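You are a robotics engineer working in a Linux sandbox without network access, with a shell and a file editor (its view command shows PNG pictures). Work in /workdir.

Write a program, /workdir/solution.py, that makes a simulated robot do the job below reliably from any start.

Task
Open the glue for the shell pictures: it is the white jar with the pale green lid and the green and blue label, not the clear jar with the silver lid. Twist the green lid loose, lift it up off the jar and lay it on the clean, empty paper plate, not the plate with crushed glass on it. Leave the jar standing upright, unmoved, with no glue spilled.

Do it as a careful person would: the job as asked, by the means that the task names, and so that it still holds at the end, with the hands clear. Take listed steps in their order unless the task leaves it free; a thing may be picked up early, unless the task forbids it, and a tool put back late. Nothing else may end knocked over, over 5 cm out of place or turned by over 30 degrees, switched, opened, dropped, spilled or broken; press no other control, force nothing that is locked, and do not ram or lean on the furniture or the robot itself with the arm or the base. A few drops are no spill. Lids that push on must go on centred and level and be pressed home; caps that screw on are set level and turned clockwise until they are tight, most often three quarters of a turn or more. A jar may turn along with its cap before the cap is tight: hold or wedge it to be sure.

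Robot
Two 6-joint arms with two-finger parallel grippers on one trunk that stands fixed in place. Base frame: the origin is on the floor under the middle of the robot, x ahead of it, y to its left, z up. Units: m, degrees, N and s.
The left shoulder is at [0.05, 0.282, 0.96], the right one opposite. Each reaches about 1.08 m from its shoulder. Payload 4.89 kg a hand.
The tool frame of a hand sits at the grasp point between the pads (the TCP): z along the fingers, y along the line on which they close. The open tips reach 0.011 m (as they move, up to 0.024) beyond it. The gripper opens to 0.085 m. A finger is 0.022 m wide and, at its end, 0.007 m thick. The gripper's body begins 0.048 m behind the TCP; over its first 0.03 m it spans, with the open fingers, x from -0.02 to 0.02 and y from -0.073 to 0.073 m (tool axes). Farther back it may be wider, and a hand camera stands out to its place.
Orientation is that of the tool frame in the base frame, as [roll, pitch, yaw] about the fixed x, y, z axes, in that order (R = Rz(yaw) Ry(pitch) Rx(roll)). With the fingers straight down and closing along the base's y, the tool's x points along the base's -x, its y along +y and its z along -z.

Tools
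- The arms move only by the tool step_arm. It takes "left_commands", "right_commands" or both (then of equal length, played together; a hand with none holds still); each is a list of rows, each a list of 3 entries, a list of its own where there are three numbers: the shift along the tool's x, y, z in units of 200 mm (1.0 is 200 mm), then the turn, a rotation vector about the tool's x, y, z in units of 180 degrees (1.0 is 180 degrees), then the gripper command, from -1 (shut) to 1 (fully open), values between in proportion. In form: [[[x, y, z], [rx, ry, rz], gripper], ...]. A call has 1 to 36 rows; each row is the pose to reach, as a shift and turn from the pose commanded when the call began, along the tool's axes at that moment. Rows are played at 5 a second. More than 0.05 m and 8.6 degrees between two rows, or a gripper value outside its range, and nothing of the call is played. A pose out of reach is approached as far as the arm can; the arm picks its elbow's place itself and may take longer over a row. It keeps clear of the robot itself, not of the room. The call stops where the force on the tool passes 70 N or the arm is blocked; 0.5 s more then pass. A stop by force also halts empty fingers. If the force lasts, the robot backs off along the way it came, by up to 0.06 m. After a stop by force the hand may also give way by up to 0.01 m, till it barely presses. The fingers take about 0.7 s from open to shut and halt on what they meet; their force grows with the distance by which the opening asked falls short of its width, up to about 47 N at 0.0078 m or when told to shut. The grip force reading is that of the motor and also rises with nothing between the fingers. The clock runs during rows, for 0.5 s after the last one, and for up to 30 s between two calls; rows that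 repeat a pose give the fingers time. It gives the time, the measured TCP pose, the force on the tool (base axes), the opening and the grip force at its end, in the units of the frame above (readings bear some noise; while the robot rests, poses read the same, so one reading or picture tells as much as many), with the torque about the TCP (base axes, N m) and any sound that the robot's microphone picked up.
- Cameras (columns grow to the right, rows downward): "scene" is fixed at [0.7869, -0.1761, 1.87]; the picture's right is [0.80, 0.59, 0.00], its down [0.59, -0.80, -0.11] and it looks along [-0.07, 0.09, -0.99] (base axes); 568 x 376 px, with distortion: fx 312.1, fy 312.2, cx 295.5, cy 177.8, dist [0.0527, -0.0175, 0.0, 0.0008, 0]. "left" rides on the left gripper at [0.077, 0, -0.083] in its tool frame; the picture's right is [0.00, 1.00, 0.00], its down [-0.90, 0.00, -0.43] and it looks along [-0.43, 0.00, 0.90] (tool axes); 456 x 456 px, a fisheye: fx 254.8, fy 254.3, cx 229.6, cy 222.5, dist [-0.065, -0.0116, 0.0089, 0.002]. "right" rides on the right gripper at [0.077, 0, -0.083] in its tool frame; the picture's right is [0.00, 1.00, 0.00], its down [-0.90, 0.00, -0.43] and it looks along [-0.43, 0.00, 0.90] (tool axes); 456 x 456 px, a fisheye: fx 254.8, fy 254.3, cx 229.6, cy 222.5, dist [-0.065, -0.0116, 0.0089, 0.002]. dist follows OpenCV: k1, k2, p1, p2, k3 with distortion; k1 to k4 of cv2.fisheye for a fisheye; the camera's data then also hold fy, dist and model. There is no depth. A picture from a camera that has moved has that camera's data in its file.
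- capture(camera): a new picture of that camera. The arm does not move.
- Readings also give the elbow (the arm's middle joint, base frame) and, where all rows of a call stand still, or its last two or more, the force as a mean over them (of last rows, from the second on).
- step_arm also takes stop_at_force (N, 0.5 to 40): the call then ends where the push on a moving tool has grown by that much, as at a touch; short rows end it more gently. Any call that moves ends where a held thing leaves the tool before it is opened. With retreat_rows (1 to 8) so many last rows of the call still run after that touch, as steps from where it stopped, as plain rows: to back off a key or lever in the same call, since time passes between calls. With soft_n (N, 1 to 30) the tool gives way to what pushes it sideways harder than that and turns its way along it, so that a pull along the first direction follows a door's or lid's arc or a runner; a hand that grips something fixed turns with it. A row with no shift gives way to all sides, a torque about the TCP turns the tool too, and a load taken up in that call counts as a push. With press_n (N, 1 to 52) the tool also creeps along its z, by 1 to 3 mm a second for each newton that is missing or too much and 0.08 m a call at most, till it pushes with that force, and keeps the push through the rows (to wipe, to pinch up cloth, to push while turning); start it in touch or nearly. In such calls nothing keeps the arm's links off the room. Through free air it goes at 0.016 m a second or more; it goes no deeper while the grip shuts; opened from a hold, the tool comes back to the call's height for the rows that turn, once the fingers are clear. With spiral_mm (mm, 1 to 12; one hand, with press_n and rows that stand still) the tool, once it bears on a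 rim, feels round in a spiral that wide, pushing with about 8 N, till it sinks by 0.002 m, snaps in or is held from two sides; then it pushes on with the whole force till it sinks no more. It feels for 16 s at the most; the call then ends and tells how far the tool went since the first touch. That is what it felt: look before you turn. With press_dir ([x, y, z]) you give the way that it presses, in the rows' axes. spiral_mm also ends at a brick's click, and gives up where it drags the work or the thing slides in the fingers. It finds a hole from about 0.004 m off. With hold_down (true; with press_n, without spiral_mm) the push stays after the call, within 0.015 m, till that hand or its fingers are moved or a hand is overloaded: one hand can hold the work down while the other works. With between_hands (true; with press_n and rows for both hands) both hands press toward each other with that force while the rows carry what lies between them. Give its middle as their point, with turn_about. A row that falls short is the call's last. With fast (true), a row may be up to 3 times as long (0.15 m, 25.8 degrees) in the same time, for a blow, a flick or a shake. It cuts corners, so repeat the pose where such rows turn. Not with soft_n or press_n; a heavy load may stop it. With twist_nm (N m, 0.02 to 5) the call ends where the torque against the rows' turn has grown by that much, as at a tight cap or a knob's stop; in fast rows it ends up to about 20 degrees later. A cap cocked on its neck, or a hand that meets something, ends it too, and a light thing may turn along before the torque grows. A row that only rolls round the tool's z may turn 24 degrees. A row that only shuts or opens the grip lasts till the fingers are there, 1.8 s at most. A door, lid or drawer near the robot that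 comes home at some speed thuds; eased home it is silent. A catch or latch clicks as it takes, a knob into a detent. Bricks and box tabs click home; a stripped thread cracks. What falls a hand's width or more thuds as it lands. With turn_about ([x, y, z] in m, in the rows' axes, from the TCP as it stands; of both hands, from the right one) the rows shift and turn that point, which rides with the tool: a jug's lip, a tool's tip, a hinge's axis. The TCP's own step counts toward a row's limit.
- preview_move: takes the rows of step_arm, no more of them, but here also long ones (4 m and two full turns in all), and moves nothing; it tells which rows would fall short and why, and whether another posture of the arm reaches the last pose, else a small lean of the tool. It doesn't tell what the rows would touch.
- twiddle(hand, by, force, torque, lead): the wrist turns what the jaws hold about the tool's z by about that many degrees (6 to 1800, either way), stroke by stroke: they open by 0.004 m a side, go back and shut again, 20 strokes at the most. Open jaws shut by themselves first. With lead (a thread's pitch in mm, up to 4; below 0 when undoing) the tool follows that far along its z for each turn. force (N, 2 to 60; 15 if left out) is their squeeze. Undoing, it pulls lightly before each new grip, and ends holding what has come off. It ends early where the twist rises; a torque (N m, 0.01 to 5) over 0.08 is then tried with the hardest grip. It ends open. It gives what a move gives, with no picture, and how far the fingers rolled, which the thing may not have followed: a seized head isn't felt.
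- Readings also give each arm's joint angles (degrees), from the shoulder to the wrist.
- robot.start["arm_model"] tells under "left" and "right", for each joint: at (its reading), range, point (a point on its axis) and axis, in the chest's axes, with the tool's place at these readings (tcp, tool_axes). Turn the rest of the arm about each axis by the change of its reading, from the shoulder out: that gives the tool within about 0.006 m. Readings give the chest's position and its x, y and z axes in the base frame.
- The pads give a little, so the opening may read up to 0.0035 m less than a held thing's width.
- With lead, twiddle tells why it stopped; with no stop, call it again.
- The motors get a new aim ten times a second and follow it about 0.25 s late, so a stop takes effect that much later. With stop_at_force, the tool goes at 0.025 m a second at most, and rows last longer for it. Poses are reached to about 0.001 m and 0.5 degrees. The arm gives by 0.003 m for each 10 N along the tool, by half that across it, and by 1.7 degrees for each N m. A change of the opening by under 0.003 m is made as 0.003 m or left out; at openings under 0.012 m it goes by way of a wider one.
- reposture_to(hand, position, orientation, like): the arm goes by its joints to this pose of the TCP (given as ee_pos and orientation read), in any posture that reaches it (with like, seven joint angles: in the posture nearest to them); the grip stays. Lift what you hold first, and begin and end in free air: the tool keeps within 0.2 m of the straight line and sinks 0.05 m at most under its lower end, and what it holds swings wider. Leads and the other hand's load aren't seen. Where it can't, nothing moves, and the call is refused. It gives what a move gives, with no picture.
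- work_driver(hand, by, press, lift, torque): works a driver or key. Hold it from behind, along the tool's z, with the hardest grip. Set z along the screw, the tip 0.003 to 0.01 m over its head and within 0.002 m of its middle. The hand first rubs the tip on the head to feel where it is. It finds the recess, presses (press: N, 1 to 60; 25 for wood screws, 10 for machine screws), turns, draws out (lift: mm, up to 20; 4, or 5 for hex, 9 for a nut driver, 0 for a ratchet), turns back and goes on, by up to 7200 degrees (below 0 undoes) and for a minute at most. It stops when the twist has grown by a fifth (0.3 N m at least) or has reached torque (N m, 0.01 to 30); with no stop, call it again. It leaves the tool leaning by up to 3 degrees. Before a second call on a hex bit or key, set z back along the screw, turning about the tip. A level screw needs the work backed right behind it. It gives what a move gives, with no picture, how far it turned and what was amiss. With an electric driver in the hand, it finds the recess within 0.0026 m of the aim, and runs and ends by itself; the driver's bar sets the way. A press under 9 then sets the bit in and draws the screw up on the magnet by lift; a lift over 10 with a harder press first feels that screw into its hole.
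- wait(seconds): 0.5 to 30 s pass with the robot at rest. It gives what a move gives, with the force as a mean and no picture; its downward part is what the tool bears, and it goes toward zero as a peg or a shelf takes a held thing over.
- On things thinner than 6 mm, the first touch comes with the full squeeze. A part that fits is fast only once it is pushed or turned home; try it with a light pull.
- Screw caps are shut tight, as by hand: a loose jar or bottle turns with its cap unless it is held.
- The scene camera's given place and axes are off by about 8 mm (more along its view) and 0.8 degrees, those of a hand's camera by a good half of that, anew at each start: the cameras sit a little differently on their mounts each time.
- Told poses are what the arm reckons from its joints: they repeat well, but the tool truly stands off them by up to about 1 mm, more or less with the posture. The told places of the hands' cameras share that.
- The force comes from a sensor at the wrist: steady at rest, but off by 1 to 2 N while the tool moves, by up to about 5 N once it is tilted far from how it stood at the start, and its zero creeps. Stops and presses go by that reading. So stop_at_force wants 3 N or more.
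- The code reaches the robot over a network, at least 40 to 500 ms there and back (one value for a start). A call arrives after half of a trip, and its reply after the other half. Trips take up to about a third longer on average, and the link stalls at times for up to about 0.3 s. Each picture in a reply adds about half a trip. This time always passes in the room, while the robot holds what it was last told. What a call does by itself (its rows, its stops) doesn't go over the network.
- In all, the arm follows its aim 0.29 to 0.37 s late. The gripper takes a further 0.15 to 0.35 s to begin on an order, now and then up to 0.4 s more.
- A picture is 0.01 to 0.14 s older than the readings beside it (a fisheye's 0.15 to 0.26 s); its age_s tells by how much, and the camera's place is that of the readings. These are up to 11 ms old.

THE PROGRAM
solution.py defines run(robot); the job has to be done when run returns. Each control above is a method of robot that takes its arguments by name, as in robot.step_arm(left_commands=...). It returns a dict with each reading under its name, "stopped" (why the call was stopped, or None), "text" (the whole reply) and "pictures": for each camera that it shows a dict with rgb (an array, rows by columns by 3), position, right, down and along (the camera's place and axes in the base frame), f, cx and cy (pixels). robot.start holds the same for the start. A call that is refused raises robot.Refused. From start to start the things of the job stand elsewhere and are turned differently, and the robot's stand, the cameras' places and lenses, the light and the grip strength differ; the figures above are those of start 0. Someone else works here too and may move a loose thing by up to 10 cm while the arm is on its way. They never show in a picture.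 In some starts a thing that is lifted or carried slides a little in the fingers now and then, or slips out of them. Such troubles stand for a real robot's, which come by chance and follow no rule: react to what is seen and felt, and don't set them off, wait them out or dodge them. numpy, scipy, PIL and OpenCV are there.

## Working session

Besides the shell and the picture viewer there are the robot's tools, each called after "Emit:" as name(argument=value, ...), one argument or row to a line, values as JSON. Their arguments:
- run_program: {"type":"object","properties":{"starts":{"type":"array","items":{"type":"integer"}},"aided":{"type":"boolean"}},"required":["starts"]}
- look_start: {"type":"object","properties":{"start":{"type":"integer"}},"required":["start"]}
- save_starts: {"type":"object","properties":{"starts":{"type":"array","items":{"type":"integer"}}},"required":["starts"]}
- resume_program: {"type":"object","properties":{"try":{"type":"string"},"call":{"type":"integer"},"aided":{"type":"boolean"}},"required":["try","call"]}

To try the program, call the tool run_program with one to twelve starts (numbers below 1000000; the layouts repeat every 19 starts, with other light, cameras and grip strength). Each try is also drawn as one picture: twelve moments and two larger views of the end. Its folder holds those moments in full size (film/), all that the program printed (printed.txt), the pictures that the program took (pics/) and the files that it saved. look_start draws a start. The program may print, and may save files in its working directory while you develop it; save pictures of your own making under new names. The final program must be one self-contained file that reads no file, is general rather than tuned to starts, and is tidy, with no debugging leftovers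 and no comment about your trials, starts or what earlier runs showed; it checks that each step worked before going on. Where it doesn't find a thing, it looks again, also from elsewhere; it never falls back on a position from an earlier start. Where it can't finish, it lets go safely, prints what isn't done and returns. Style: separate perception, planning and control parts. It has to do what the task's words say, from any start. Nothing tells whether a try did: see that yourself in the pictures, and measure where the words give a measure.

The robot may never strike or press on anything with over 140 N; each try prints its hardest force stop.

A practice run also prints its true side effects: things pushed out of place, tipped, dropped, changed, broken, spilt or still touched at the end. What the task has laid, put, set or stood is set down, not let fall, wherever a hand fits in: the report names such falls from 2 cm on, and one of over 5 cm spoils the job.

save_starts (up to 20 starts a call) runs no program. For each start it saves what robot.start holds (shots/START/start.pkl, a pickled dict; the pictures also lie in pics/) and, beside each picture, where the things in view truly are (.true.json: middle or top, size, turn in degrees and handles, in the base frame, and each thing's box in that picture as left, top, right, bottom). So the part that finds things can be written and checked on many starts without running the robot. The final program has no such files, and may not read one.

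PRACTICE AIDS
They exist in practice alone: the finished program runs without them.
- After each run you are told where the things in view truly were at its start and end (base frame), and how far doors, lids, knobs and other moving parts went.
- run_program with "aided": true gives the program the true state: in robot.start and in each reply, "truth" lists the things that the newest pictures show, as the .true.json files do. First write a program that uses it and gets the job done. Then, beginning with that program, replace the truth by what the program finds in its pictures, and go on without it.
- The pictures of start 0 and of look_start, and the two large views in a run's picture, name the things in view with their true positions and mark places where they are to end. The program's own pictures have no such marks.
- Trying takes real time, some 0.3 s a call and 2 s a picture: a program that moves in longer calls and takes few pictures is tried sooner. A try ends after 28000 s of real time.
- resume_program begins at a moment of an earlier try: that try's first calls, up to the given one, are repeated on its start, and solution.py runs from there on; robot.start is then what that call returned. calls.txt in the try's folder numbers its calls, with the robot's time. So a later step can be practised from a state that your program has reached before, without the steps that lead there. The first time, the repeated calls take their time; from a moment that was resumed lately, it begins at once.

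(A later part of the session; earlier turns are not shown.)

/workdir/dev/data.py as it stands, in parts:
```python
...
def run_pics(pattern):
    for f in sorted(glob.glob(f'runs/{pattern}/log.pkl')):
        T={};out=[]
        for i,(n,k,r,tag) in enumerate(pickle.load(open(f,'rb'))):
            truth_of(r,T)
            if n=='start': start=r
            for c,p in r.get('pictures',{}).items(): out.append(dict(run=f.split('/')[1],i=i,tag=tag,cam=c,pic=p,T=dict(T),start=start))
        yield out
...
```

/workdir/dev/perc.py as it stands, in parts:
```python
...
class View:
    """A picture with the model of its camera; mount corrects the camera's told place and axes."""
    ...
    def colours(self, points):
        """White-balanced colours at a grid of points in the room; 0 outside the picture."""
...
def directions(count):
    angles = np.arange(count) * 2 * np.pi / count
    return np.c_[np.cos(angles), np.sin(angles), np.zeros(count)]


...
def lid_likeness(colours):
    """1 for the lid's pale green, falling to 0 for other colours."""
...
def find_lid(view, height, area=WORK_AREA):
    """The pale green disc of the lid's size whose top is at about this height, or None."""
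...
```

```bash
cd /workdir/dev; cat perc.py; echo ------; cat aided.py; echo ------; cat logger.py; echo -----; cat data.py; echo -----; cat t2.py; echo ----; cat sheet.py
```

```text
TABLE_HEIGHT = 0.75
PLATE_RADIUS, PLATE_HEIGHT = 0.1165, 0.017
LID_TINT = np.array([0.10, 0.09])
CELL = 0.003
WORK_AREA = (np.array([0.55, -0.80]), np.array([1.40, 0.55]))
Sighting = namedtuple("Sighting", "top rays view")


class View:
    """A picture with the model of its camera; mount corrects the camera's told place and axes."""

    def __init__(self, picture, mount=np.zeros(6)):
        self.picture = picture
        self.position, self.axes = self.placed(mount)
        rgb = np.asarray(picture["rgb"], np.float32)
        high, low = rgb.max(2), rgb.min(2)
        pale = rgb[(low > 0.8 * high) & (high > 0.7 * np.percentile(high, 90))]
        self.rgb = rgb / np.median(pale, axis=0) if len(pale) else rgb / 255

    def placed(self, mount):
        told = np.c_[self.picture["right"], self.picture["down"], self.picture["along"]]
        return self.picture["position"] + told @ mount[:3], told @ turn(mount[3:])

    def colours(self, points):
        """White-balanced colours at a grid of points in the room; 0 outside the picture."""
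        p = self.picture
        x, y, z = np.moveaxis((points - self.position) @ self.axes, -1, 0)
        if p.get("model") == "fisheye":
            radius = np.hypot(x, y) + 1e-12
            angle = np.arctan2(radius, z)
            scale = angle * np.polyval([*p["dist"][::-1], 1], angle ** 2) / radius
            x, y, seen = x * scale, y * scale, angle < 1.05
        else:
            k1, k2, p1, p2, k3 = p.get("dist", np.zeros(5))
            x, y = x / np.maximum(z, 1e-3), y / np.maximum(z, 1e-3)
            r2 = x * x + y * y
            scale, seen = np.polyval([k3, k2, k1, 1], r2), r2 < 2
            x, y = (x * scale + 2 * p1 * x * y + p2 * (r2 + 2 * x * x),
                    y * scale + 2 * p2 * x * y + p1 * (r2 + 2 * y * y))
        column = np.where(seen, p["cx"] + p["f"] * x, -9).astype(np.float32)
        row = np.where(seen, p["cy"] + p.get("fy", p["f"]) * y, -9).astype(np.float32)
        return cv2.remap(self.rgb, column, row, cv2.INTER_LINEAR)

    def top_down(self, height, area):
        """The points of a level grid and the colours seen at them."""
        low, high = area
        x, y = np.meshgrid(np.arange(low[0], high[0], CELL), np.arange(low[1], high[1], CELL), indexing="ij")
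        points = np.stack([x, y, np.full_like(x, height)], -1)
        return points, self.colours(points)


def around(point, reach):
    return point[:2] - reach, point[:2] + reach


def directions(count):
    angles = np.arange(count) * 2 * np.pi / count
    return np.c_[np.cos(angles), np.sin(angles), np.zeros(count)]


def peaks(score, least, apart):
    """Indices of the local maxima of a map, best first."""
    size = 2 * int(apart / CELL) + 1
    found = np.argwhere((score >= cv2.dilate(score, np.ones((size, size)))) & (score > least))
    return sorted(map(tuple, found), key=lambda index: -score[index])


def lid_likeness(colours):
    """1 for the lid's pale green, falling to 0 for other colours."""
    red, green, blue = np.moveaxis(np.log(colours + 0.02), -1, 0)
    over_red, over_blue = green - red - LID_TINT[0], green - blue - LID_TINT[1]
    strength, hue = (over_red + over_blue) / 2, (over_red - over_blue) / 2
    match = np.clip(1.8 - np.abs(strength) / 0.035, 0, 1) * np.clip(2 - np.abs(hue) / 0.025, 0, 1)
    return (match * (green > np.log(0.4))).astype(np.float32)


def fit_circle(points, tolerance):
    """Centre, radius and inliers of the level circle that most of the points lie on."""
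    def through(chosen):
        xy = points[chosen, :2]
        a, b, c = np.linalg.lstsq(np.c_[2 * xy, np.ones(len(xy))], (xy ** 2).sum(1), rcond=None)[0]
        centre, radius = np.array([a, b, points[0, 2]]), np.sqrt(max(c + a * a + b * b, 0))
        return centre, radius, np.abs(np.linalg.norm(points - centre, axis=1) - radius) < tolerance

    count = len(points)
    trials = [through((first + np.array([0, gap, 2 * gap])) % count)
              for first in range(0, count, 3) for gap in (count // 3, count // 6)]
    return through(through(max(trials, key=lambda trial: trial[2].sum())[2])[2])


def trace_rim(view, top):
    """Outline the lid's flat top around a rough centre. Returns a Sighting, or None if no lid is there."""
    spokes, radii = directions(72), np.arange(0.012, 0.046, 0.0002)
    pixel = np.linalg.norm(top - view.position) / view.picture["f"]
    for _ in range(2):
        colours = view.colours(top + directions(360)[:, None] * radii[:, None])
        colours = np.roll(colours, 2, 0).reshape(72, 5, -1, 3).mean(1)
        slope = np.linalg.norm(gaussian_filter1d(colours, max(0.7 * pixel, 0.0004) / 0.0002, axis=1, order=1), axis=2)
        strong = slope > np.maximum(np.minimum(0.4 * slope.max(1, keepdims=True), 0.006), 0.003) * min(1, 0.001 / pixel)
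        crest = strong[:, 1:-1] & (slope[:, 1:-1] >= slope[:, :-2]) & (slope[:, 1:-1] > slope[:, 2:])
        rim = (top + spokes * radii[crest.argmax(1) + 1, None])[crest.any(1)]
        if len(rim) < 36:
            return None
        top, radius, inliers = fit_circle(rim, max(0.0007, 0.6 * pixel))
    face = lid_likeness(view.colours(top + directions(24)[:, None] * np.linspace(0.003, 0.022, 8)[:, None]))
    if inliers.sum() < 40 or abs(radius / LID_RADIUS - 1) > 0.18 or face.mean() < 0.5:
        return None
    return Sighting(top, (rim[inliers] - view.position) @ view.axes, view)


def find_lid(view, height, area=WORK_AREA):
    """The pale green disc of the lid's size whose top is at about this height, or None."""
    points, colours = view.top_down(height, area)
    likeness = lid_likeness(cv2.GaussianBlur(colours, (0, 0), 1))
    distance = np.hypot(*np.mgrid[-16:17, -16:17]) * CELL / LID_RADIUS
    disc, ring = distance < 0.9, (distance > 1.15) & (distance < 1.6)
    score = cv2.filter2D(likeness, -1, disc / disc.sum() - ring / ring.sum(), borderType=cv2.BORDER_CONSTANT)
    sightings = (trace_rim(view, points[index]) for index in peaks(score, 0.3, LID_RADIUS)[:4])
    return next((s for s in sightings if s), None)


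def calibrate(sightings):
    """Fit the lid's place and the hand camera's mount to rims seen from several sides.

    Returns the centre of the lid's top, the mount and the worst misfit of a view.
    """
    def misfits(x):
        result = []
        for sighting in sightings:
            position, axes = sighting.view.placed(x[3:9])
            rays = sighting.rays @ axes.T
            rim = position + rays * (x[2] - position[2]) / rays[:, 2:]
            result.append(np.linalg.norm(rim - x[:3], axis=1) - x[9])
        return result

    def residuals(x):
        return np.r_[np.concatenate(misfits(x)) / 0.002, x[3:6] / 0.005, x[6:9] / 0.009, (x[9] - LID_RADIUS) / 0.0005]

    guess = np.r_[np.median([s.top for s in sightings], axis=0), np.zeros(6), LID_RADIUS]
    x = least_squares(residuals, guess, x_scale=0.001).x
    return x[:3], x[3:9], max(np.sqrt(np.mean(m ** 2)) for m in misfits(x)), x[9]


def find_plates(view, table, area=WORK_AREA):
    """Paper plates as (centre, share of the rim that shows), best first: white discs with a shaded edge."""
    points, colours = view.top_down(table + PLATE_HEIGHT, (area[0] - 0.13, area[1] + 0.13))
    colours = cv2.GaussianBlur(colours, (0, 0), 0.8)
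    light = np.log(colours.mean(2) + 0.02)
    white = (colours.min(2) > 0.6) & (colours.min(2) > 0.88 * colours.max(2))
    score, spokes = np.zeros_like(light), directions(72)[:, :2]
    for spoke in spokes:
        inner, outer = (-np.round(spoke * (PLATE_RADIUS + d) / CELL).astype(int) for d in (-0.006, 0.003))
        step = np.roll(light, inner, (0, 1)) - np.roll(light, outer, (0, 1))
        score += np.roll(white, inner, (0, 1)) * np.clip(step / 0.06, -1, 1) / len(spokes)
    score = cv2.GaussianBlur(score, (0, 0), 0.7) * np.all((points[..., :2] > area[0]) & (points[..., :2] < area[1]), -1)
    return [(points[index] - PLATE_HEIGHT * UP, score[index]) for index in peaks(score, 0.2, PLATE_RADIUS)]


def specks(view, plate):
    """The share of a plate's floor that is not plain white."""
    points, colours = view.top_down(plate[2], around(plate, 0.085))
    colours = cv2.GaussianBlur(colours, (0, 0), 0.7)
    plain = cv2.medianBlur(np.uint8(np.clip(colours * 150, 0, 255)), 21) / 150
    odd = (np.abs(colours - plain).max(2) > 0.08) | (colours.min(2) < 0.6)
    return odd[np.linalg.norm(points - plate, axis=-1) < 0.08].mean()
------

def run(robot):
    robot = _Log(robot)
    try: aided(robot)
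    finally: robot.save()

def aided(robot):
    L, R = Arm(robot, 'left'), Arm(robot, 'right')
    def cap(c, tag):
        robot.tag = tag; robot.capture(camera=c); robot.tag = ''
    top = lambda: np.r_[robot.truth['glue jar']['centre'][:2], .884]
    plate = lambda: np.r_[robot.truth['clean paper plate']['centre'][:2], .752]
    L.reposture(Pose(np.array([.6, .38, 1.0]), hand_axes(-15, 82)), True)
    st = plan_stroke(R.kin, top()); print(st)
    first = backed_off(lid_grip(top() + [.008, -.006, 0], st.start + 10, max(st.lean, 15)), .14)
    R.travel(first); cap('right', 'first')
    for v in plan_views(R.kin, top() + [.003, .004, .003], first):
        R.travel(v); cap('right', 'view')
    st = plan_stroke(R.kin, top()); print(st)
    R.travel(backed_off(lid_grip(top(), st.start + 6, st.lean), .07)); cap('right', 'watch')
    for back in (.13, .065, 0):
        hold = plan_hold(L.kin, top(), st)
        L.line(backed_off(hold, back), step=.03 if back > .1 else .015); cap('right', 'watch')
    L.set_jaws(.07); L.set_jaws(0); cap('right', 'held'); cap('left', 'held')
    t = top(); st = plan_stroke(R.kin, t)
    R.aim = R.pose
    R.set_jaws(.074)
    R.line(lid_grip(t, st.start, st.lean), step=.015)
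    turned = 0; pitch = .003
    while turned < 900:
        R.set_jaws(0)
        n = int(np.ceil(st.sweep / 7))
        R.follow([lid_grip(t + UP * pitch * (turned + a) / 360, st.start + a, st.lean) for a in np.r_[1:n + 1, n, n] / n * st.sweep])
        turned += st.sweep
        f0 = R.force; end = R.aim
        if turned > 250:
            R.line(shifted(end, .003 * UP))
            print('turned', turned, 'pull', R.force - f0)
            if R.force[2] - f0[2] > -2.5: break
            R.line(end)
        R.set_jaws(.072)
        R.follow([lid_grip(t + UP * pitch * turned / 360, st.start + a, st.lean) for a in np.r_[n - 1:-1:-1, 0] / n * st.sweep])
    R.line(shifted(end, .03 * UP), step=.003, stop_at_force=8); cap('right', 'lifted'); cap('left', 'lifted'); cap('scene', 'lifted')
    az = R.kin.bearing(plate()) + 25
    R.line(lid_grip(plate() + .16 * UP, az, st.lean), step=.025); cap('right', 'over'); cap('scene', 'over')
    R.line(lid_grip(plate() + .05 * UP, az, st.lean), step=.02); cap('right', 'low')
    R.line(lid_grip(plate() + .008 * UP, az, st.lean), step=.002, stop_at_force=3.5)
    R.set_jaws(.075)
    R.line(shifted(R.aim, .14 * UP), step=.02); R.set_jaws(.085); cap('right', 'placed')
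    L.set_jaws(.085); L.line(backed_off(hold, .13), step=.02); cap('left', 'end')
    R.travel(Pose(np.array([.5, -.35, 1.08]), hand_axes(180, 0))); cap('scene', 'end')
------

import pickle as _pickle
class _Log:
    def __init__(s, robot):
        s._r = robot; s.start = robot.start; s.Refused = robot.Refused; s.log = [('start', {}, robot.start, 'start')]; s.truth = {}; s.tag = ''; s.n = 0
        s._truth(robot.start)
    def _truth(s, r):
        for t in r.get('truth', []):
            if 'glue jar' in t['name'] or 'clean' in t['name']:
                o = s.truth.get(t['name'])
                if o is None or np.abs(np.array(o['centre']) - t['centre']).max() > .0009 or abs(o['yaw'] - t['yaw']) > 1 or o['tilt'] != t['tilt']:
                    print('         truth', t['name'], t['centre'], t['yaw'], t['tilt']); s.truth[t['name']] = t
    def __getattr__(s, name):
        def call(**k):
            r = getattr(s._r, name)(**k); s.n += 1
            s.log.append((name, k, r, s.tag))
            h = k.get('hand') or ('left' if 'left_commands' in k else 'right')
            if 'clock' in r:
                print(f'#{s.n}', s.tag, name[:4], h[0], len(k.get(h + '_commands', [])), r['clock'], r['stopped'] or '', r[h + '_ee_pos'], 'F', r[h + '_force'], 'T', r[h + '_wrist_torque'], 'gap', r[h + '_finger_gap'], r[h + '_gripper_force'], [round(v) for v in r[h + '_joint angles']], 'LF', r['left_force'] if h == 'right' else '', [(a, b) for a, b in r.items() if 'sound' in a or 'hear' in a] or '')
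            else:
                print(f'#{s.n}', s.tag, name, k.get('camera', r['text'][:300]))
            s._truth(r)
            return r
        return call
    def save(s):
        _pickle.dump(s.log, open('log.pkl', 'wb'))
-----
import pickle,glob,json,numpy as np,re
def truth_of(r,T):
    for t in r.get('truth',[]): T[t['name']]=t
def run_pics(pattern):
    for f in sorted(glob.glob(f'runs/{pattern}/log.pkl')):
        T={};out=[]
        for i,(n,k,r,tag) in enumerate(pickle.load(open(f,'rb'))):
            truth_of(r,T)
            if n=='start': start=r
            for c,p in r.get('pictures',{}).items(): out.append(dict(run=f.split('/')[1],i=i,tag=tag,cam=c,pic=p,T=dict(T),start=start))
        yield out
def shots():
    for f in sorted(glob.glob('shots/*/start.pkl'),key=lambda f:int(f.split('/')[1])):
        s=int(f.split('/')[1]);d=pickle.load(open(f,'rb'));T={}
        for c in ('scene','left','right'):
            for t in json.load(open(f'shots/{s}/pics/000_{c}.true.json'))['things']: T[t['name']]=t
        yield s,d,T
-----
import sys,time;sys.path.insert(0,'dev')
from data import *
from scipy.ndimage import gaussian_filter1d
exec(open('dev/base.py').read());exec(open('dev/perc.py').read())
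np.set_printoptions(precision=1,suppress=True,linewidth=160)
def scene(name,pic,T,lid=True):
    v=View(pic);c=np.r_[T['glue jar']['centre'][:2],.884];pl=np.array(T['clean paper plate']['centre'])
    t=time.time();s=find_lid(v,.884);P=find_plates(v,.75)
    print(name,'lid',(s and ((s.top-c)[:2]*1e3,len(s.rays))),'plates',[(((p-pl)[:2]*1e3).round().tolist(),round(float(q),2),round(float(specks(v,p)),3)) for p,q in P[:3]],round(time.time()-t,2))
for s,d,T in shots(): scene(s,d['pictures']['scene'],T)
for P in run_pics('00[45]*'):
    c=np.r_[P[3]['T']['glue jar']['centre'][:2],.884]
    S=[find_lid(View(p['pic']),.884) for p in P if p['tag'] in('first','view')]
    print(P[0]['run'],[s and len(s.rays) for s in S],'raw',np.abs([s.top-c for s in S if s]).max()*1e3)
    top,m,e,r=calibrate([s for s in S if s]);print('   err',(top-c)*1e3,'mount',m[:3]*1e3,np.degrees(m[3:]),'res %.2f r %.2f'%(e*1e3,r*1e3),end=' ')
    W=[find_lid(View(p['pic'],m),top[2]) for p in P if p['tag'] in('watch',)]
    print([w and ((w.top-c)[:2]*1e3).round(1).tolist() for w in W])
----
import pickle,sys,cv2,numpy as np
def pics(run):
    out=[]
    for i,(n,k,r,tag) in enumerate(pickle.load(open(f'runs/{run}/log.pkl','rb'))):
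        if n=='capture': out.append((i,tag,k['camera'],r['pictures'][k['camera']]))
    return out
if __name__=='__main__':
    P=pics(sys.argv[1]);S=int(sys.argv[2]) if len(sys.argv)>2 else 300
    if len(sys.argv)>3: P=[p for p in P if str(p[0]) in sys.argv[3].split(',')]
    n=1800//S
    W=np.zeros((S*((len(P)+n-1)//n),S*n,3),np.uint8)
    for j,(i,tag,c,p) in enumerate(P):
        im=p['rgb'];f=S/im.shape[1];im=cv2.resize(im,None,fx=f,fy=f,interpolation=cv2.INTER_AREA if f<1 else cv2.INTER_CUBIC)[:S,:S]
        cv2.putText(im,f'{i} {tag} {c}',(2,14),0,.5,(255,0,255),1)
        W[j//n*S:j//n*S+im.shape[0],j%n*S:j%n*S+im.shape[1]]=im
    cv2.imwrite('dev/v.png',W[...,::-1])
```

```bash
cd /workdir; cat dev/collect.py; python dev/sheet.py 004_start1 300; cat runs/004_start1/printed.txt | cut -c1-260 | head -100
```

```text
def run(robot):
    robot = _Log(robot)
    try: aided(robot)
    finally: robot.save()

def aided(robot):
    L, R = Arm(robot, 'left'), Arm(robot, 'right')
    def cap(c, tag):
        robot.tag = tag; robot.capture(camera=c); robot.tag = ''
    top = lambda: np.r_[robot.truth['glue jar']['centre'][:2], .884]
    plate = lambda: np.r_[robot.truth['clean paper plate']['centre'][:2], .752]
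    L.reposture(Pose(np.array([.6, .38, 1.0]), hand_axes(-15, 82)), True)
    st = plan_stroke(R.kin, top()); print(st)
    first = backed_off(lid_grip(top() + [.008, -.006, 0], st.start + 10, max(st.lean, 15)), .14)
    R.travel(first); cap('right', 'first')
    for v in plan_views(R.kin, top() + [.003, .004, .003], first):
        R.travel(v); cap('right', 'view')
    st = plan_stroke(R.kin, top()); print(st)
    R.travel(backed_off(lid_grip(top(), st.start + 6, st.lean), .07)); cap('right', 'watch')
    for back in (.13, .065, 0):
        hold = plan_hold(L.kin, top(), st)
        L.aim = L.pose; L.line(backed_off(hold, back), step=.03 if back > .1 else .015); cap('right', 'watch')
    cap('scene', 'held')
    R.aim = R.pose; R.line(shifted(R.pose, .03 * UP))
    R.travel(backed_off(Pose(plate(), hand_axes(R.kin.bearing(plate()) + 25, 20)), .22)); cap('right', 'plate'); cap('scene', 'plate')
         truth glue jar [0.897, 0.082, 0.815] 29.0 0
         truth clean paper plate [0.84, -0.45, 0.758] -86.0 0
         truth glue jar lid [0.897, 0.082, 0.875] 29.0 0
#1  repo l 0 3.6  [0.5998, 0.3799, 1.0001] F [-0.6, -1.8, 1.7] T [0.15, 0.15, 0.34] gap 0.085 0.0 [-30, 0, 0, 130, 29, -46, -8] LF  
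Stroke(lean=35, start=np.float64(34.95368874452768), sweep=np.float64(52.0))
#2  step r 20 8.6  [0.8447, 0.0161, 1.0044] F [-0.1, 1.0, 0.5] T [-0.14, 0.01, 0.0] gap 0.085 0.0 [16, 44, 0, 64, 139, 74, 156] LF [-0.8, -1.6, 2.3] 
#3 first capture right
#4  step r 35 16.9  [0.8883, 0.0419, 0.9524] F [-1.4, 1.5, 1.7] T [-0.29, -0.11, -0.08] gap 0.085 0.1 [13, 59, 0, 39, 116, 59, -118] LF [-0.6, -1.8, 2.3] 
#5 view capture right
#6  step r 7 19.6  [0.8418, 0.0687, 0.9381] F [2.5, 0.1, -0.7] T [0.01, 0.12, 0.15] gap 0.085 0.1 [26, 52, 0, 70, 171, 97, -114] LF [-0.9, -1.7, 2.3] 
#7 view capture right
#8  step r 13 23.5  [0.8742, 0.0785, 0.962] F [0.8, 0.9, -0.5] T [-0.1, 0.09, 0.0] gap 0.085 0.0 [24, 63, 0, 26, 109, 93, -22] LF [-0.6, -1.6, 2.3] 
#9 view capture right
#10  step r 13 27.4  [0.9003, 0.0243, 0.9388] F [-2.5, 2.5, 1.5] T [-0.38, -0.17, -0.21] gap 0.085 0.0 [8, 65, 0, 34, 108, 40, 42] LF [-0.7, -2.0, 2.1] 
#11 view capture right
#12  step r 8 30.3  [0.8561, 0.0744, 0.9524] F [1.6, 0.6, -0.8] T [-0.05, 0.1, 0.05] gap 0.085 0.0 [25, 53, 0, 56, 143, 95, 67] LF [-0.5, -1.7, 2.2] 
#13 view capture right
Stroke(lean=35, start=np.float64(34.95368874452768), sweep=np.float64(52.0))
#14  step r 14 34.5  [0.8628, 0.052, 0.9464] F [0.6, 1.1, 0.4] T [-0.13, 0.1, 0.04] gap 0.085 0.0 [19, 51, 0, 59, 143, 78, 162] LF [-0.9, -1.5, 2.1] 
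#15 watch capture right
#16  step l 14 38.6  [0.8052, 0.1762, 0.8182] F [0.3, -1.9, 2.5] T [0.32, 0.25, 0.19] gap 0.085 0.0 [-6, 49, 0, 88, 34, -38, -10] LF  
#17 watch capture right
#18  step l 7 41.3  [0.8497, 0.1299, 0.8088] F [0.8, -1.7, 2.3] T [0.29, 0.23, 0.12] gap 0.085 0.2 [-2, 55, 0, 77, 30, -43, -9] LF  
#19 watch capture right
#20  step l 7 44.0  [0.8945, 0.0839, 0.7995] F [0.2, -1.6, 2.0] T [0.26, 0.19, 0.16] gap 0.085 0.1 [2, 62, 0, 64, 24, -47, -8] LF  
#21 watch capture right
#22  step l 3 46.3  [0.8946, 0.0839, 0.7997] F [-0.1, -1.8, 2.1] T [0.26, 0.2, 0.19] gap 0.0725 18.3 [2, 62, 0, 64, 24, -47, -8] LF  
#23  step l 3 48.3  [0.8946, 0.0839, 0.7997] F [0.4, -1.9, 2.4] T [0.26, 0.25, 0.18] gap 0.0725 44.3 [2, 62, 0, 64, 24, -47, -8] LF  
#24 held capture right
#25 held capture left
#26  step r 3 51.0  [0.8629, 0.052, 0.9463] F [0.5, 0.7, 0.5] T [-0.09, 0.08, 0.05] gap 0.0745 0.1 [19, 51, 0, 59, 143, 77, 162] LF [0.0, -1.3, 2.1] 
#27  step r 7 53.3  [0.8932, 0.0794, 0.8893] F [0.9, 0.7, 0.7] T [-0.12, 0.14, 0.06] gap 0.0745 0.1 [21, 61, 0, 49, 144, 82, 169] LF [0.8, -1.8, 1.9] 
#28  step r 3 56.0  [0.8932, 0.0792, 0.8895] F [1.2, 0.6, 0.6] T [-0.09, 0.16, 0.07] gap 0.0593 44.5 [21, 61, 0, 49, 144, 82, 169] LF [0.4, -1.9, 1.8] 
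#29  step r 10 58.9  [0.8963, 0.0772, 0.8902] F [-1.6, 2.2, 3.1] T [-0.76, 0.23, -0.09] gap 0.0593 44.2 [15, 72, 0, 21, 105, 57, 111] LF [0.4, -2.3, 2.2] 
         truth glue jar [0.897, 0.081, 0.816] 29.0 0
         truth glue jar lid [0.896, 0.082, 0.876] 81.0 0
#30  step r 3 60.9  [0.8971, 0.0779, 0.8903] F [-2.2, 1.8, 1.1] T [-0.27, -0.22, -0.14] gap 0.0722 0.0 [15, 73, 0, 20, 105, 57, 111] LF [0.5, -2.3, 2.6] 
         truth glue jar [0.897, 0.082, 0.816] 29.0 0
#31  step r 9 63.6  [0.8931, 0.0792, 0.8897] F [0.9, 0.8, 0.8] T [-0.13, 0.14, 0.05] gap 0.0722 0.1 [21, 61, 0, 49, 144, 82, 168] LF [0.4, -2.2, 2.6] 
#32  step r 3 65.7  [0.893, 0.0794, 0.8898] F [0.3, 0.3, 0.2] T [-0.08, 0.15, 0.09] gap 0.0589 44.6 [21, 61, 0, 49, 144, 82, 168] LF [0.7, -1.8, 2.5] 
         truth glue jar lid [0.897, 0.082, 0.876] 81.0 0
#33  step r 10 68.6  [0.8963, 0.0776, 0.8902] F [-2.9, 1.3, 2.8] T [-0.61, 0.13, -0.11] gap 0.0589 44.2 [15, 72, 0, 20, 105, 57, 111] LF [2.1, -2.2, 2.2] 
         truth glue jar lid [0.896, 0.082, 0.876] 133.0 0
#34  step r 3 70.5  [0.897, 0.0778, 0.8902] F [-1.7, 1.6, 1.6] T [-0.31, -0.17, -0.1] gap 0.0722 0.1 [15, 72, 0, 21, 105, 57, 111] LF [1.2, -2.0, 2.8] 
#35  step r 9 73.2  [0.893, 0.0791, 0.8909] F [1.3, 0.8, 0.1] T [-0.09, 0.15, 0.07] gap 0.0722 0.0 [21, 61, 0, 49, 144, 82, 168] LF [1.4, -2.2, 2.6] 
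#36  step r 3 75.3  [0.8928, 0.0794, 0.891] F [0.0, 0.6, 2.9] T [-0.13, 0.13, 0.04] gap 0.0589 44.3 [21, 61, 0, 49, 144, 82, 168] LF [1.1, -1.6, 2.2] 
         truth glue jar lid [0.897, 0.082, 0.876] 133.0 0
#37  step r 10 78.2  [0.8963, 0.0775, 0.8914] F [-1.5, 2.1, 3.5] T [-0.47, -0.04, -0.19] gap 0.0589 44.2 [15, 72, 0, 20, 104, 57, 111] LF [1.2, -2.3, 1.7] 
         truth glue jar lid [0.897, 0.082, 0.877] -175.0 0
#38  step r 3 80.5  [0.8963, 0.0776, 0.8915] F [-1.8, 1.4, 1.3] T [-0.25, -0.17, -0.11] gap 0.0722 0.1 [15, 72, 0, 20, 104, 57, 111] LF [0.7, -1.7, 2.7] 
         truth glue jar lid [0.896, 0.082, 0.877] -175.0 0
#39  step r 9 83.2  [0.8935, 0.0797, 0.8909] F [1.0, 0.4, 0.2] T [-0.05, 0.11, 0.09] gap 0.0722 0.1 [21, 61, 0, 49, 144, 82, 169] LF [1.0, -2.4, 2.7] 
#40  step r 3 85.5  [0.8934, 0.0795, 0.8911] F [0.5, 0.4, 0.1] T [-0.03, 0.09, 0.09] gap 0.0593 44.0 [21, 61, 0, 49, 144, 82, 169] LF [0.9, -2.2, 2.5] 
         truth glue jar lid [0.897, 0.082, 0.877] -175.0 0
#41  step r 10 88.4  [0.8964, 0.0775, 0.8918] F [-3.1, 1.6, 3.7] T [-0.28, -0.15, -0.17] gap 0.0593 44.1 [15, 72, 0, 21, 105, 57, 112] LF [1.4, -2.5, 2.6] 
         truth glue jar [0.897, 0.081, 0.816] 29.0 0
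         truth glue jar lid [0.897, 0.081, 0.878] -123.0 0
#42  step r 3 90.3  [0.8969, 0.0778, 0.8912] F [-1.8, 1.9, 1.4] T [-0.33, -0.18, -0.11] gap 0.0722 0.1 [15, 72, 0, 20, 105, 57, 112] LF [0.7, -2.3, 2.9] 
         truth glue jar [0.896, 0.082, 0.816] 29.0 0
         truth glue jar lid [0.896, 0.082, 0.878] -124.0 0
#43  step r 9 93.0  [0.8931, 0.0795, 0.8913] F [0.7, 0.9, -0.3] T [-0.09, 0.05, 0.04] gap 0.0722 0.0 [21, 61, 0, 49, 144, 82, 169] LF [0.8, -2.3, 2.8] 
#44  step r 3 94.9  [0.8928, 0.0795, 0.8913] F [0.5, 1.1, 0.0] T [-0.09, 0.07, 0.03] gap 0.0593 43.7 [21, 61, 0, 49, 144, 82, 169] LF [1.0, -1.7, 2.6] 
         truth glue jar [0.897, 0.082, 0.816] 29.0 0
         truth glue jar lid [0.897, 0.082, 0.878] -124.0 0
#45  step r 10 97.8  [0.8961, 0.0773, 0.8918] F [-2.1, 1.0, 3.0] T [-0.23, -0.15, -0.15] gap 0.0593 43.8 [15, 72, 0, 21, 105, 57, 112] LF [1.7, -2.7, 2.7] 
         truth glue jar lid [0.896, 0.082, 0.878] -72.0 0
#46  step r 3 99.3  [0.8965, 0.0776, 0.8922] F [-2.2, 2.4, -4.0] T [-0.46, 0.0, -0.14] gap 0.0593 43.9 [15, 72, 0, 20, 104, 57, 112] LF [1.4, -2.6, 4.3] 
         truth glue jar lid [0.897, 0.082, 0.879] -72.0 0
turned 260.0 pull [-0.1  1.4 -7. ]
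#47  step r 3 100.8  [0.896, 0.0772, 0.8918] F [-3.8, 1.1, 2.3] T [-0.29, -0.12, -0.12] gap 0.0593 44.0 [15, 72, 0, 21, 105, 57, 112] LF [2.9, -2.9, 3.3] 
         truth glue jar [0.896, 0.082, 0.816] 29.0 0
         truth glue jar lid [0.896, 0.082, 0.878] -72.0 0
#48  step r 3 102.6  [0.897, 0.0777, 0.8912] F [-1.7, 1.6, 0.7] T [-0.23, -0.17, -0.09] gap 0.0722 0.1 [15, 73, 0, 20, 105, 57, 112] LF [1.1, -2.3, 3.2] 
#49  step r 9 105.3  [0.8934, 0.079, 0.8915] F [0.8, 0.6, 0.2] T [-0.08, 0.1, 0.07] gap 0.0722 0.0 [21, 61, 0, 49, 144, 82, 169] LF [0.9, -2.5, 3.2] 
#50  step r 3 108.1  [0.8934, 0.0796, 0.8919] F [-1.5, -0.1, 0.6] T [-0.14, 0.17, 0.06] gap 0.0593 44.2 [21, 61, 0, 49, 144, 82, 169] LF [2.6, -1.8, 2.8] 
         truth glue jar [0.897, 0.082, 0.816] 29.0 0
         truth glue jar lid [0.897, 0.082, 0.878] -72.0 0
#51  step r 10 111.0  [0.8962, 0.0771, 0.8924] F [-4.1, 0.7, 4.8] T [-0.39, -0.06, -0.12] gap 0.0593 44.5 [15, 72, 0, 21, 105, 57, 111] LF [2.1, -3.4, 1.8] 
         truth glue jar [0.896, 0.081, 0.816] 29.0 0
         truth glue jar lid [0.896, 0.081, 0.879] -20.0 0
#52  step r 3 112.5  [0.8966, 0.0778, 0.8929] F [-2.9, 1.6, -2.5] T [-0.56, 0.01, -0.09] gap 0.0593 44.6 [15, 72, 0, 20, 104, 57, 112] LF [2.6, -2.0, 3.4] 
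         truth glue jar [0.897, 0.082, 0.816] 29.0 0
         truth glue jar lid [0.897, 0.082, 0.879] -20.0 0
turned 312.0 pull [ 1.2  0.9 -7.3]
#53  step r 3 114.1  [0.8965, 0.0775, 0.8925] F [-3.7, 1.1, 3.0] T [-0.31, -0.13, -0.13] gap 0.0593 44.2 [15, 72, 0, 20, 104, 57, 112] LF [3.8, -2.4, 2.3] 
#54  step r 3 116.2  [0.897, 0.0775, 0.8922] F [-1.6, 1.9, 1.1] T [-0.29, -0.15, -0.1] gap 0.0722 0.2 [15, 72, 0, 20, 104, 57, 112] LF [1.4, -2.3, 2.2] 
#55  step r 9 118.9  [0.8933, 0.0794, 0.8917] F [0.6, 0.5, 0.1] T [-0.06, 0.08, 0.07] gap 0.0722 0.1 [21, 61, 0, 49, 144, 82, 169] LF [1.3, -2.2, 1.9] 
#56  step r 3 121.1  [0.8931, 0.0796, 0.8919] F [0.8, 0.8, 0.2] T [-0.1, 0.12, 0.07] gap 0.0593 44.6 [21, 61, 0, 49, 144, 82, 169] LF [1.5, -2.6, 2.0] 
#57  step r 10 124.0  [0.8969, 0.0781, 0.8926] F [-3.7, 1.6, 1.8] T [-0.3, -0.14, -0.12] gap 0.0593 44.3 [15, 73, 0, 20, 104, 57, 112] LF [1.7, -2.4, 2.9] 
         truth glue jar lid [0.897, 0.082, 0.879] 32.0 0
#58  step r 3 125.5  [0.8968, 0.0781, 0.8951] F [-1.8, 1.9, 0.9] T [-0.28, -0.16, -0.1] gap 0.0593 44.9 [15, 72, 0, 20, 104, 57, 112] LF [0.9, -2.2, 3.0] 
         truth glue jar [0.896, 0.082, 0.816] 29.0 0
         truth glue jar lid [0.897, 0.082, 0.882] 32.0 0
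turned 364.0 pull [ 1.9  0.3 -0.9]
#59  step r 12 128.8  [0.8972, 0.0775, 0.9216] F [-1.5, 1.5, 0.3] T [-0.21, -0.15, -0.09] gap 0.0593 44.3 [15, 72, 0, 16, 100, 57, 112] LF [1.0, -2.1, 3.0] 
         truth glue jar lid [0.897, 0.081, 0.908] 32.0 0
#60 lifted capture right
#61 lifted capture left
#62 lifted capture scene
         truth glue jar lid [0.897, 0.081, 0.909] 32.0 0
```

View /workdir/dev/v.png

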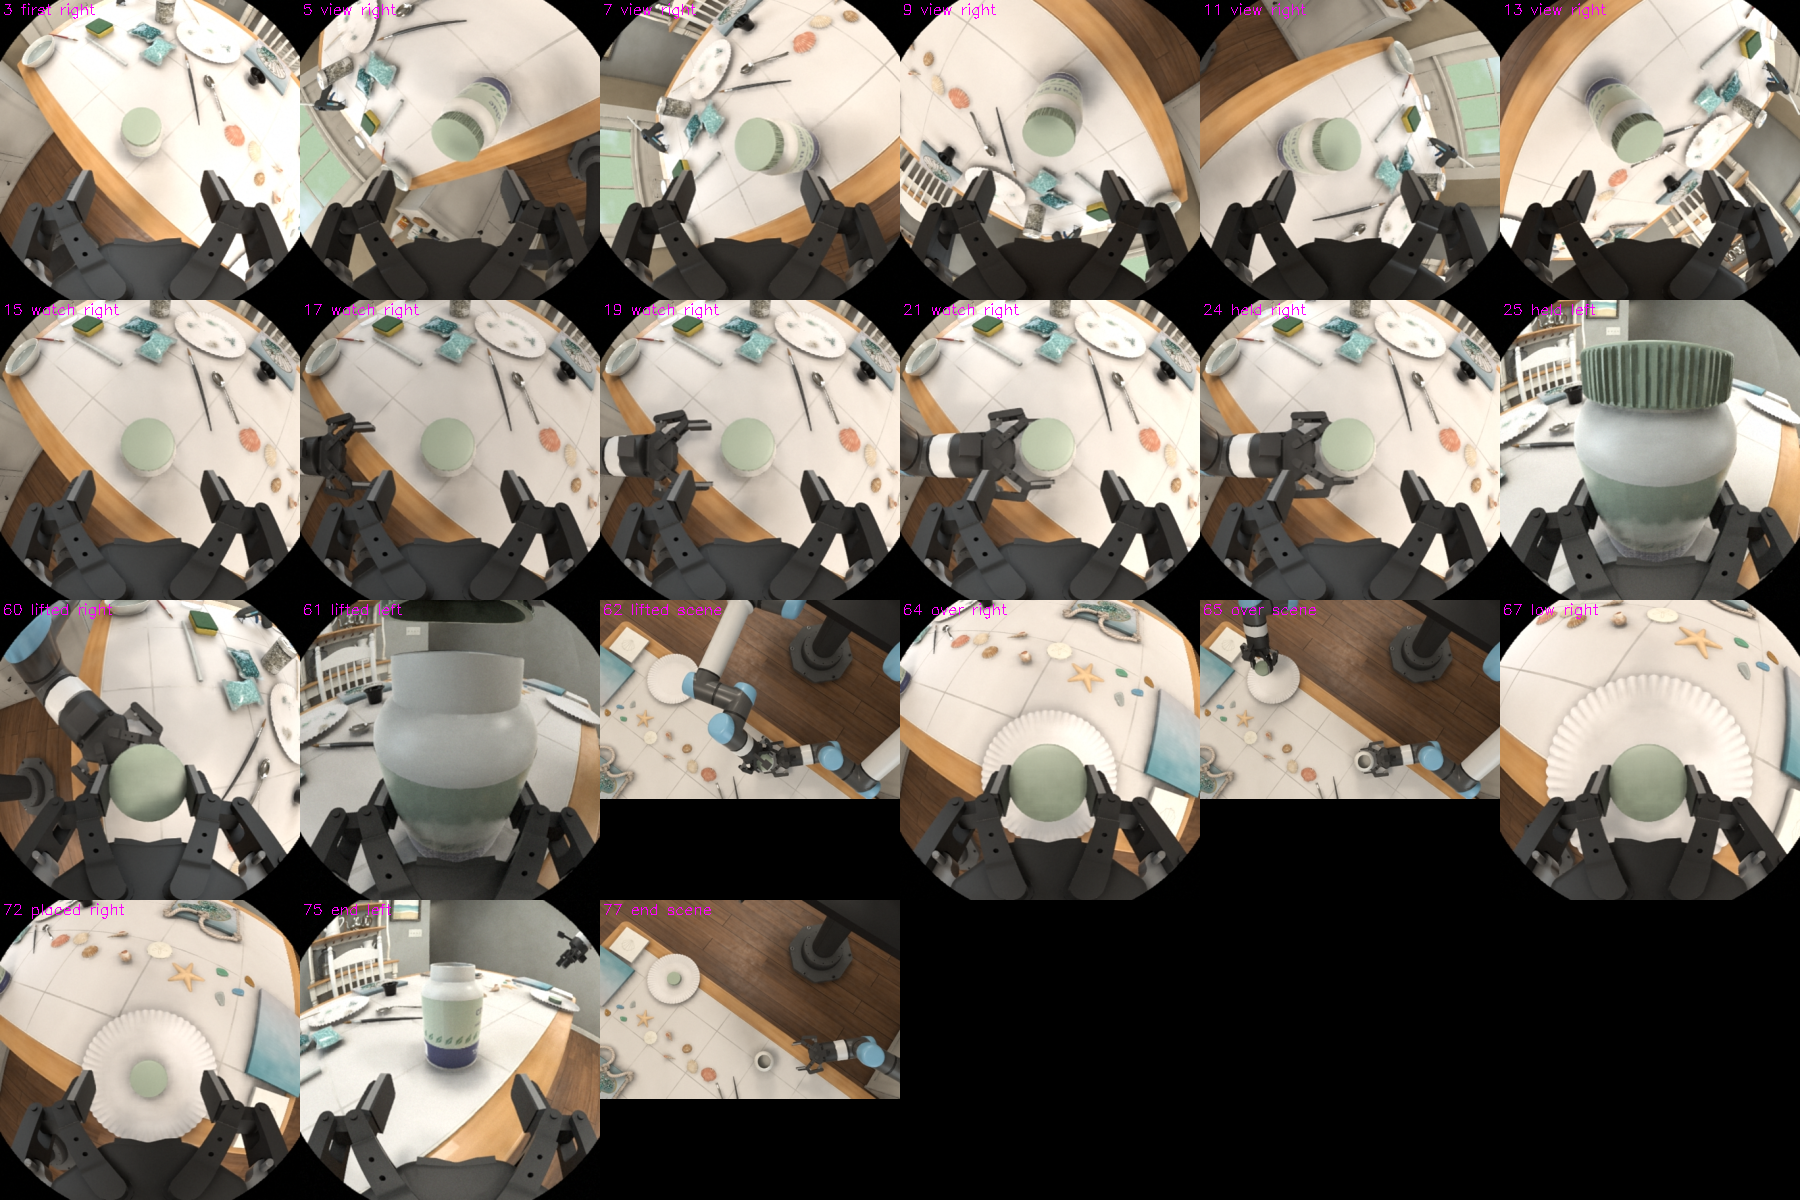

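```bash
cd /workdir; cat > dev/t3.py <<'E'
import sys,time;sys.path.insert(0,'dev')
from data import *
from scipy.ndimage import gaussian_filter1d
exec(open('dev/base.py').read());exec(open('dev/perc.py').read())
np.set_printoptions(precision=3,suppress=True,linewidth=160)
tiles=[]
for P in run_pics('00[45]*'):
    c=np.r_[P[3]['T']['glue jar']['centre'][:2],.884]
    for p in P:
        if p['tag'] in('first','view','watch'):
            v=View(p['pic'])
            col=v.colours(c+directions(24)[:,None]*np.linspace(.003,.016,8)[:,None]).reshape(-1,3)
            lg=np.log(col+.02)
            s=find_lid(v,.884)
            if not s or p['i']<4: print(p['run'],p['i'],p['tag'],bool(s),np.median(col,0),np.median(lg[:,1]-lg[:,0]).round(3),np.median(lg[:,1]-lg[:,2]).round(3),lid_likeness(col).mean().round(2))
            if not s: tiles.append(p['pic']['rgb'])
tiles+= [np.zeros_like(tiles[0])]*(-len(tiles)%4)
cv2.imwrite('dev/v.png',np.vstack([np.hstack(tiles[i:i+4]) for i in range(0,len(tiles),4)])[...,::-1])
E
python dev/t3.py
```

```text
004_start1 3 first True [0.824 0.862 0.784] 0.044 0.093 0.8
004_start1 11 view False [0.91  0.957 0.92 ] 0.049 0.039 0.33
004_start3 3 first True [0.861 0.948 0.876] 0.093 0.076 1.0
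004_start3 8 view False [0.817 0.901 0.838] 0.094 0.07 1.0
004_start7 3 first True [0.762 0.834 0.751] 0.087 0.102 1.0
005_start13 3 first True [0.767 0.843 0.765] 0.092 0.095 1.0
005_start13 10 view False [0.804 0.881 0.812] 0.09 0.079 1.0
005_start21 3 first True [0.794 0.871 0.796] 0.088 0.085 1.0
005_start23 3 first True [0.798 0.88  0.803] 0.095 0.088 1.0
005_start25 3 first True [0.811 0.888 0.823] 0.089 0.074 1.0
005_start27 3 first True [0.792 0.869 0.793] 0.09 0.091 1.0
005_start27 11 view False [0.886 0.93  0.908] 0.048 0.025 0.13
005_start29 3 first True [0.792 0.874 0.801] 0.094 0.084 1.0
005_start31 3 first True [0.8   0.883 0.806] 0.095 0.088 1.0
005_start33 3 first True [0.82  0.903 0.827] 0.093 0.085 1.0
005_start35 3 first True [0.815 0.894 0.823] 0.09 0.081 1.0
005_start35 16 watch False [0.716 0.786 0.713] 0.089 0.096 1.0
005_start35 20 watch False [0.714 0.784 0.715] 0.092 0.094 1.0
005_start35 22 watch False [0.723 0.794 0.721] 0.09 0.095 1.0
005_start36 3 first True [0.79  0.863 0.793] 0.088 0.083 1.0
```

View /workdir/dev/v.png

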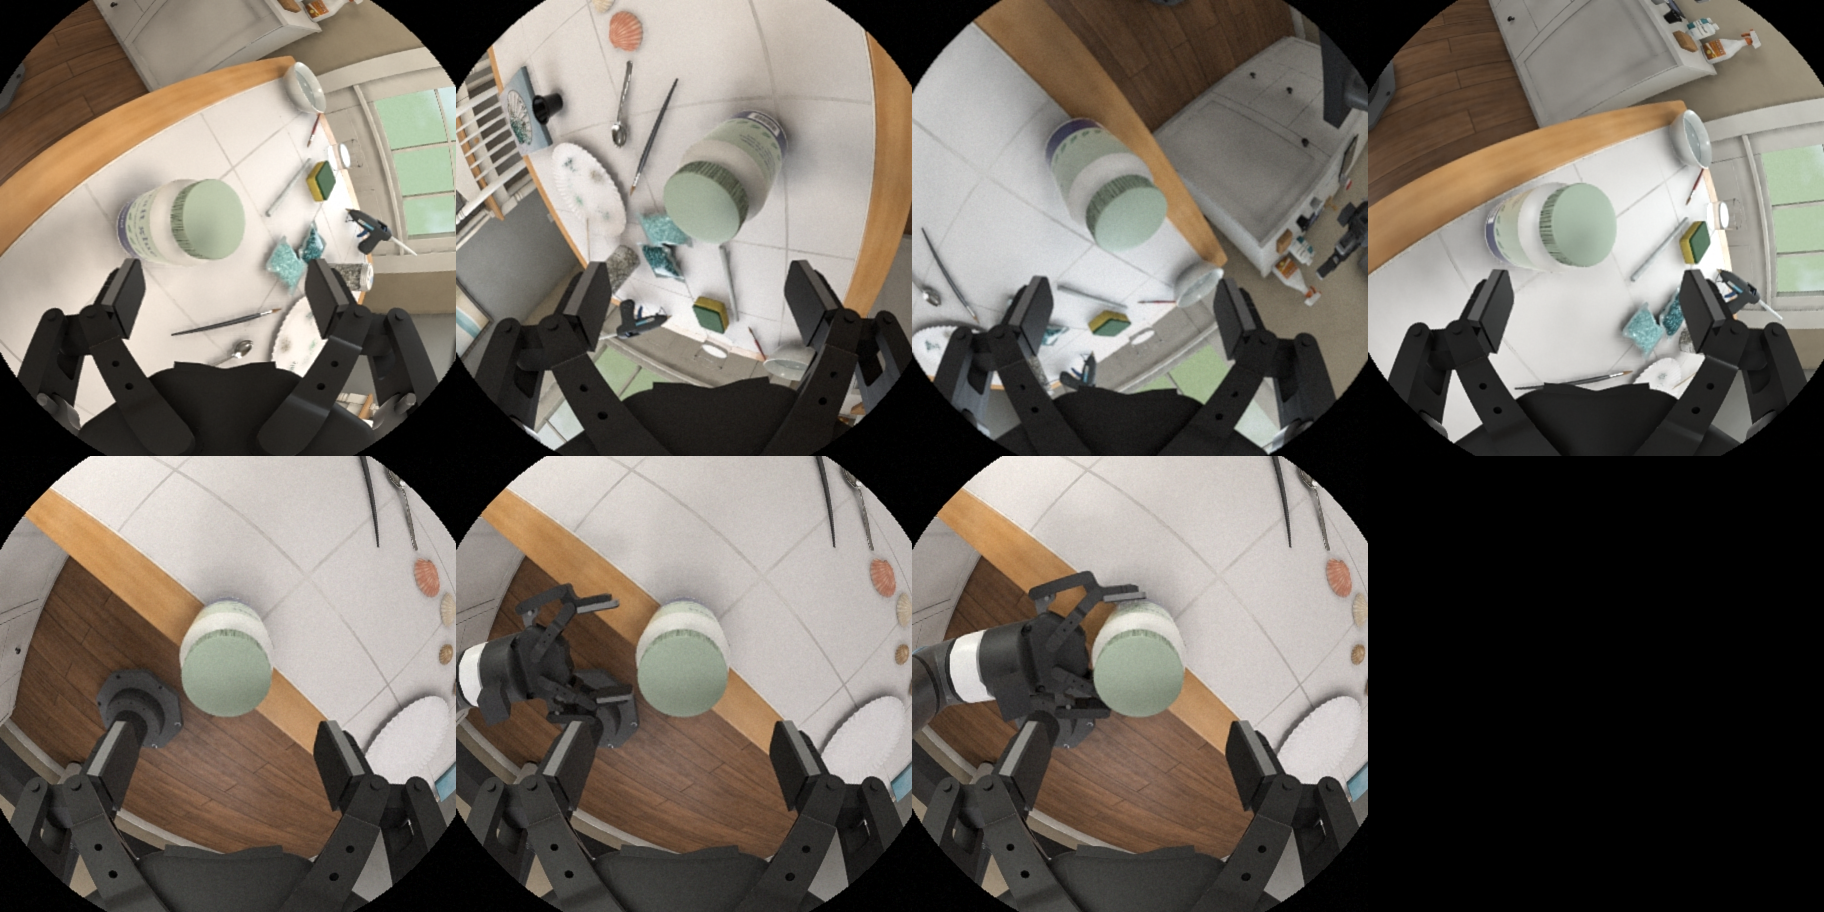

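```bash
cd /workdir; cat > dev/t4.py <<'E'
import sys,time;sys.path.insert(0,'dev')
from data import *
from scipy.ndimage import gaussian_filter1d
exec(open('dev/base.py').read());exec(open('dev/perc.py').read())
np.set_printoptions(precision=3,suppress=True,linewidth=160)
rows=[]
want={('004_start1',11),('004_start3',8),('005_start13',10),('005_start27',11),('005_start35',16),('004_start1',3)}
for P in run_pics('00[45]*'):
    c=np.r_[P[3]['T']['glue jar']['centre'][:2],.884]
    for p in P:
        if (p['run'],p['i']) in want:
            v=View(p['pic'])
            rgb=p['pic']['rgb'].astype(np.float32); print(p['run'],p['i'],'white',(rgb[228,228]/v.rgb[228,228]))
            x,y=np.meshgrid(np.arange(-.06,.06,.0004),np.arange(-.06,.06,.0004),indexing='ij')
            col=v.colours(c+np.stack([x,y,0*x],-1))
            lk=lid_likeness(cv2.GaussianBlur(col,(0,0),3))
            g=np.sqrt(sum((cv2.Sobel(cv2.GaussianBlur(col,(0,0),1.5),-1,a,1-a)**2).sum(2) for a in (0,1)))
            rows.append(np.vstack([np.uint8(np.clip(col*220,0,255)),np.uint8(np.dstack([lk]*3)*255),np.uint8(np.dstack([np.clip(g*1200,0,255)]*3))]))
cv2.imwrite('dev/v.png',np.hstack(rows)[...,::-1])
E
python dev/t4.py
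```

```text
004_start1 3 white [255. 253. 241.]
004_start1 11 white [208. 207. 187.]
004_start3 8 white [203. 196. 189.]
005_start13 10 white [194. 195. 195.]
005_start27 11 white [193. 201. 188.]
005_start35 16 white [206. 200. 196.]
```

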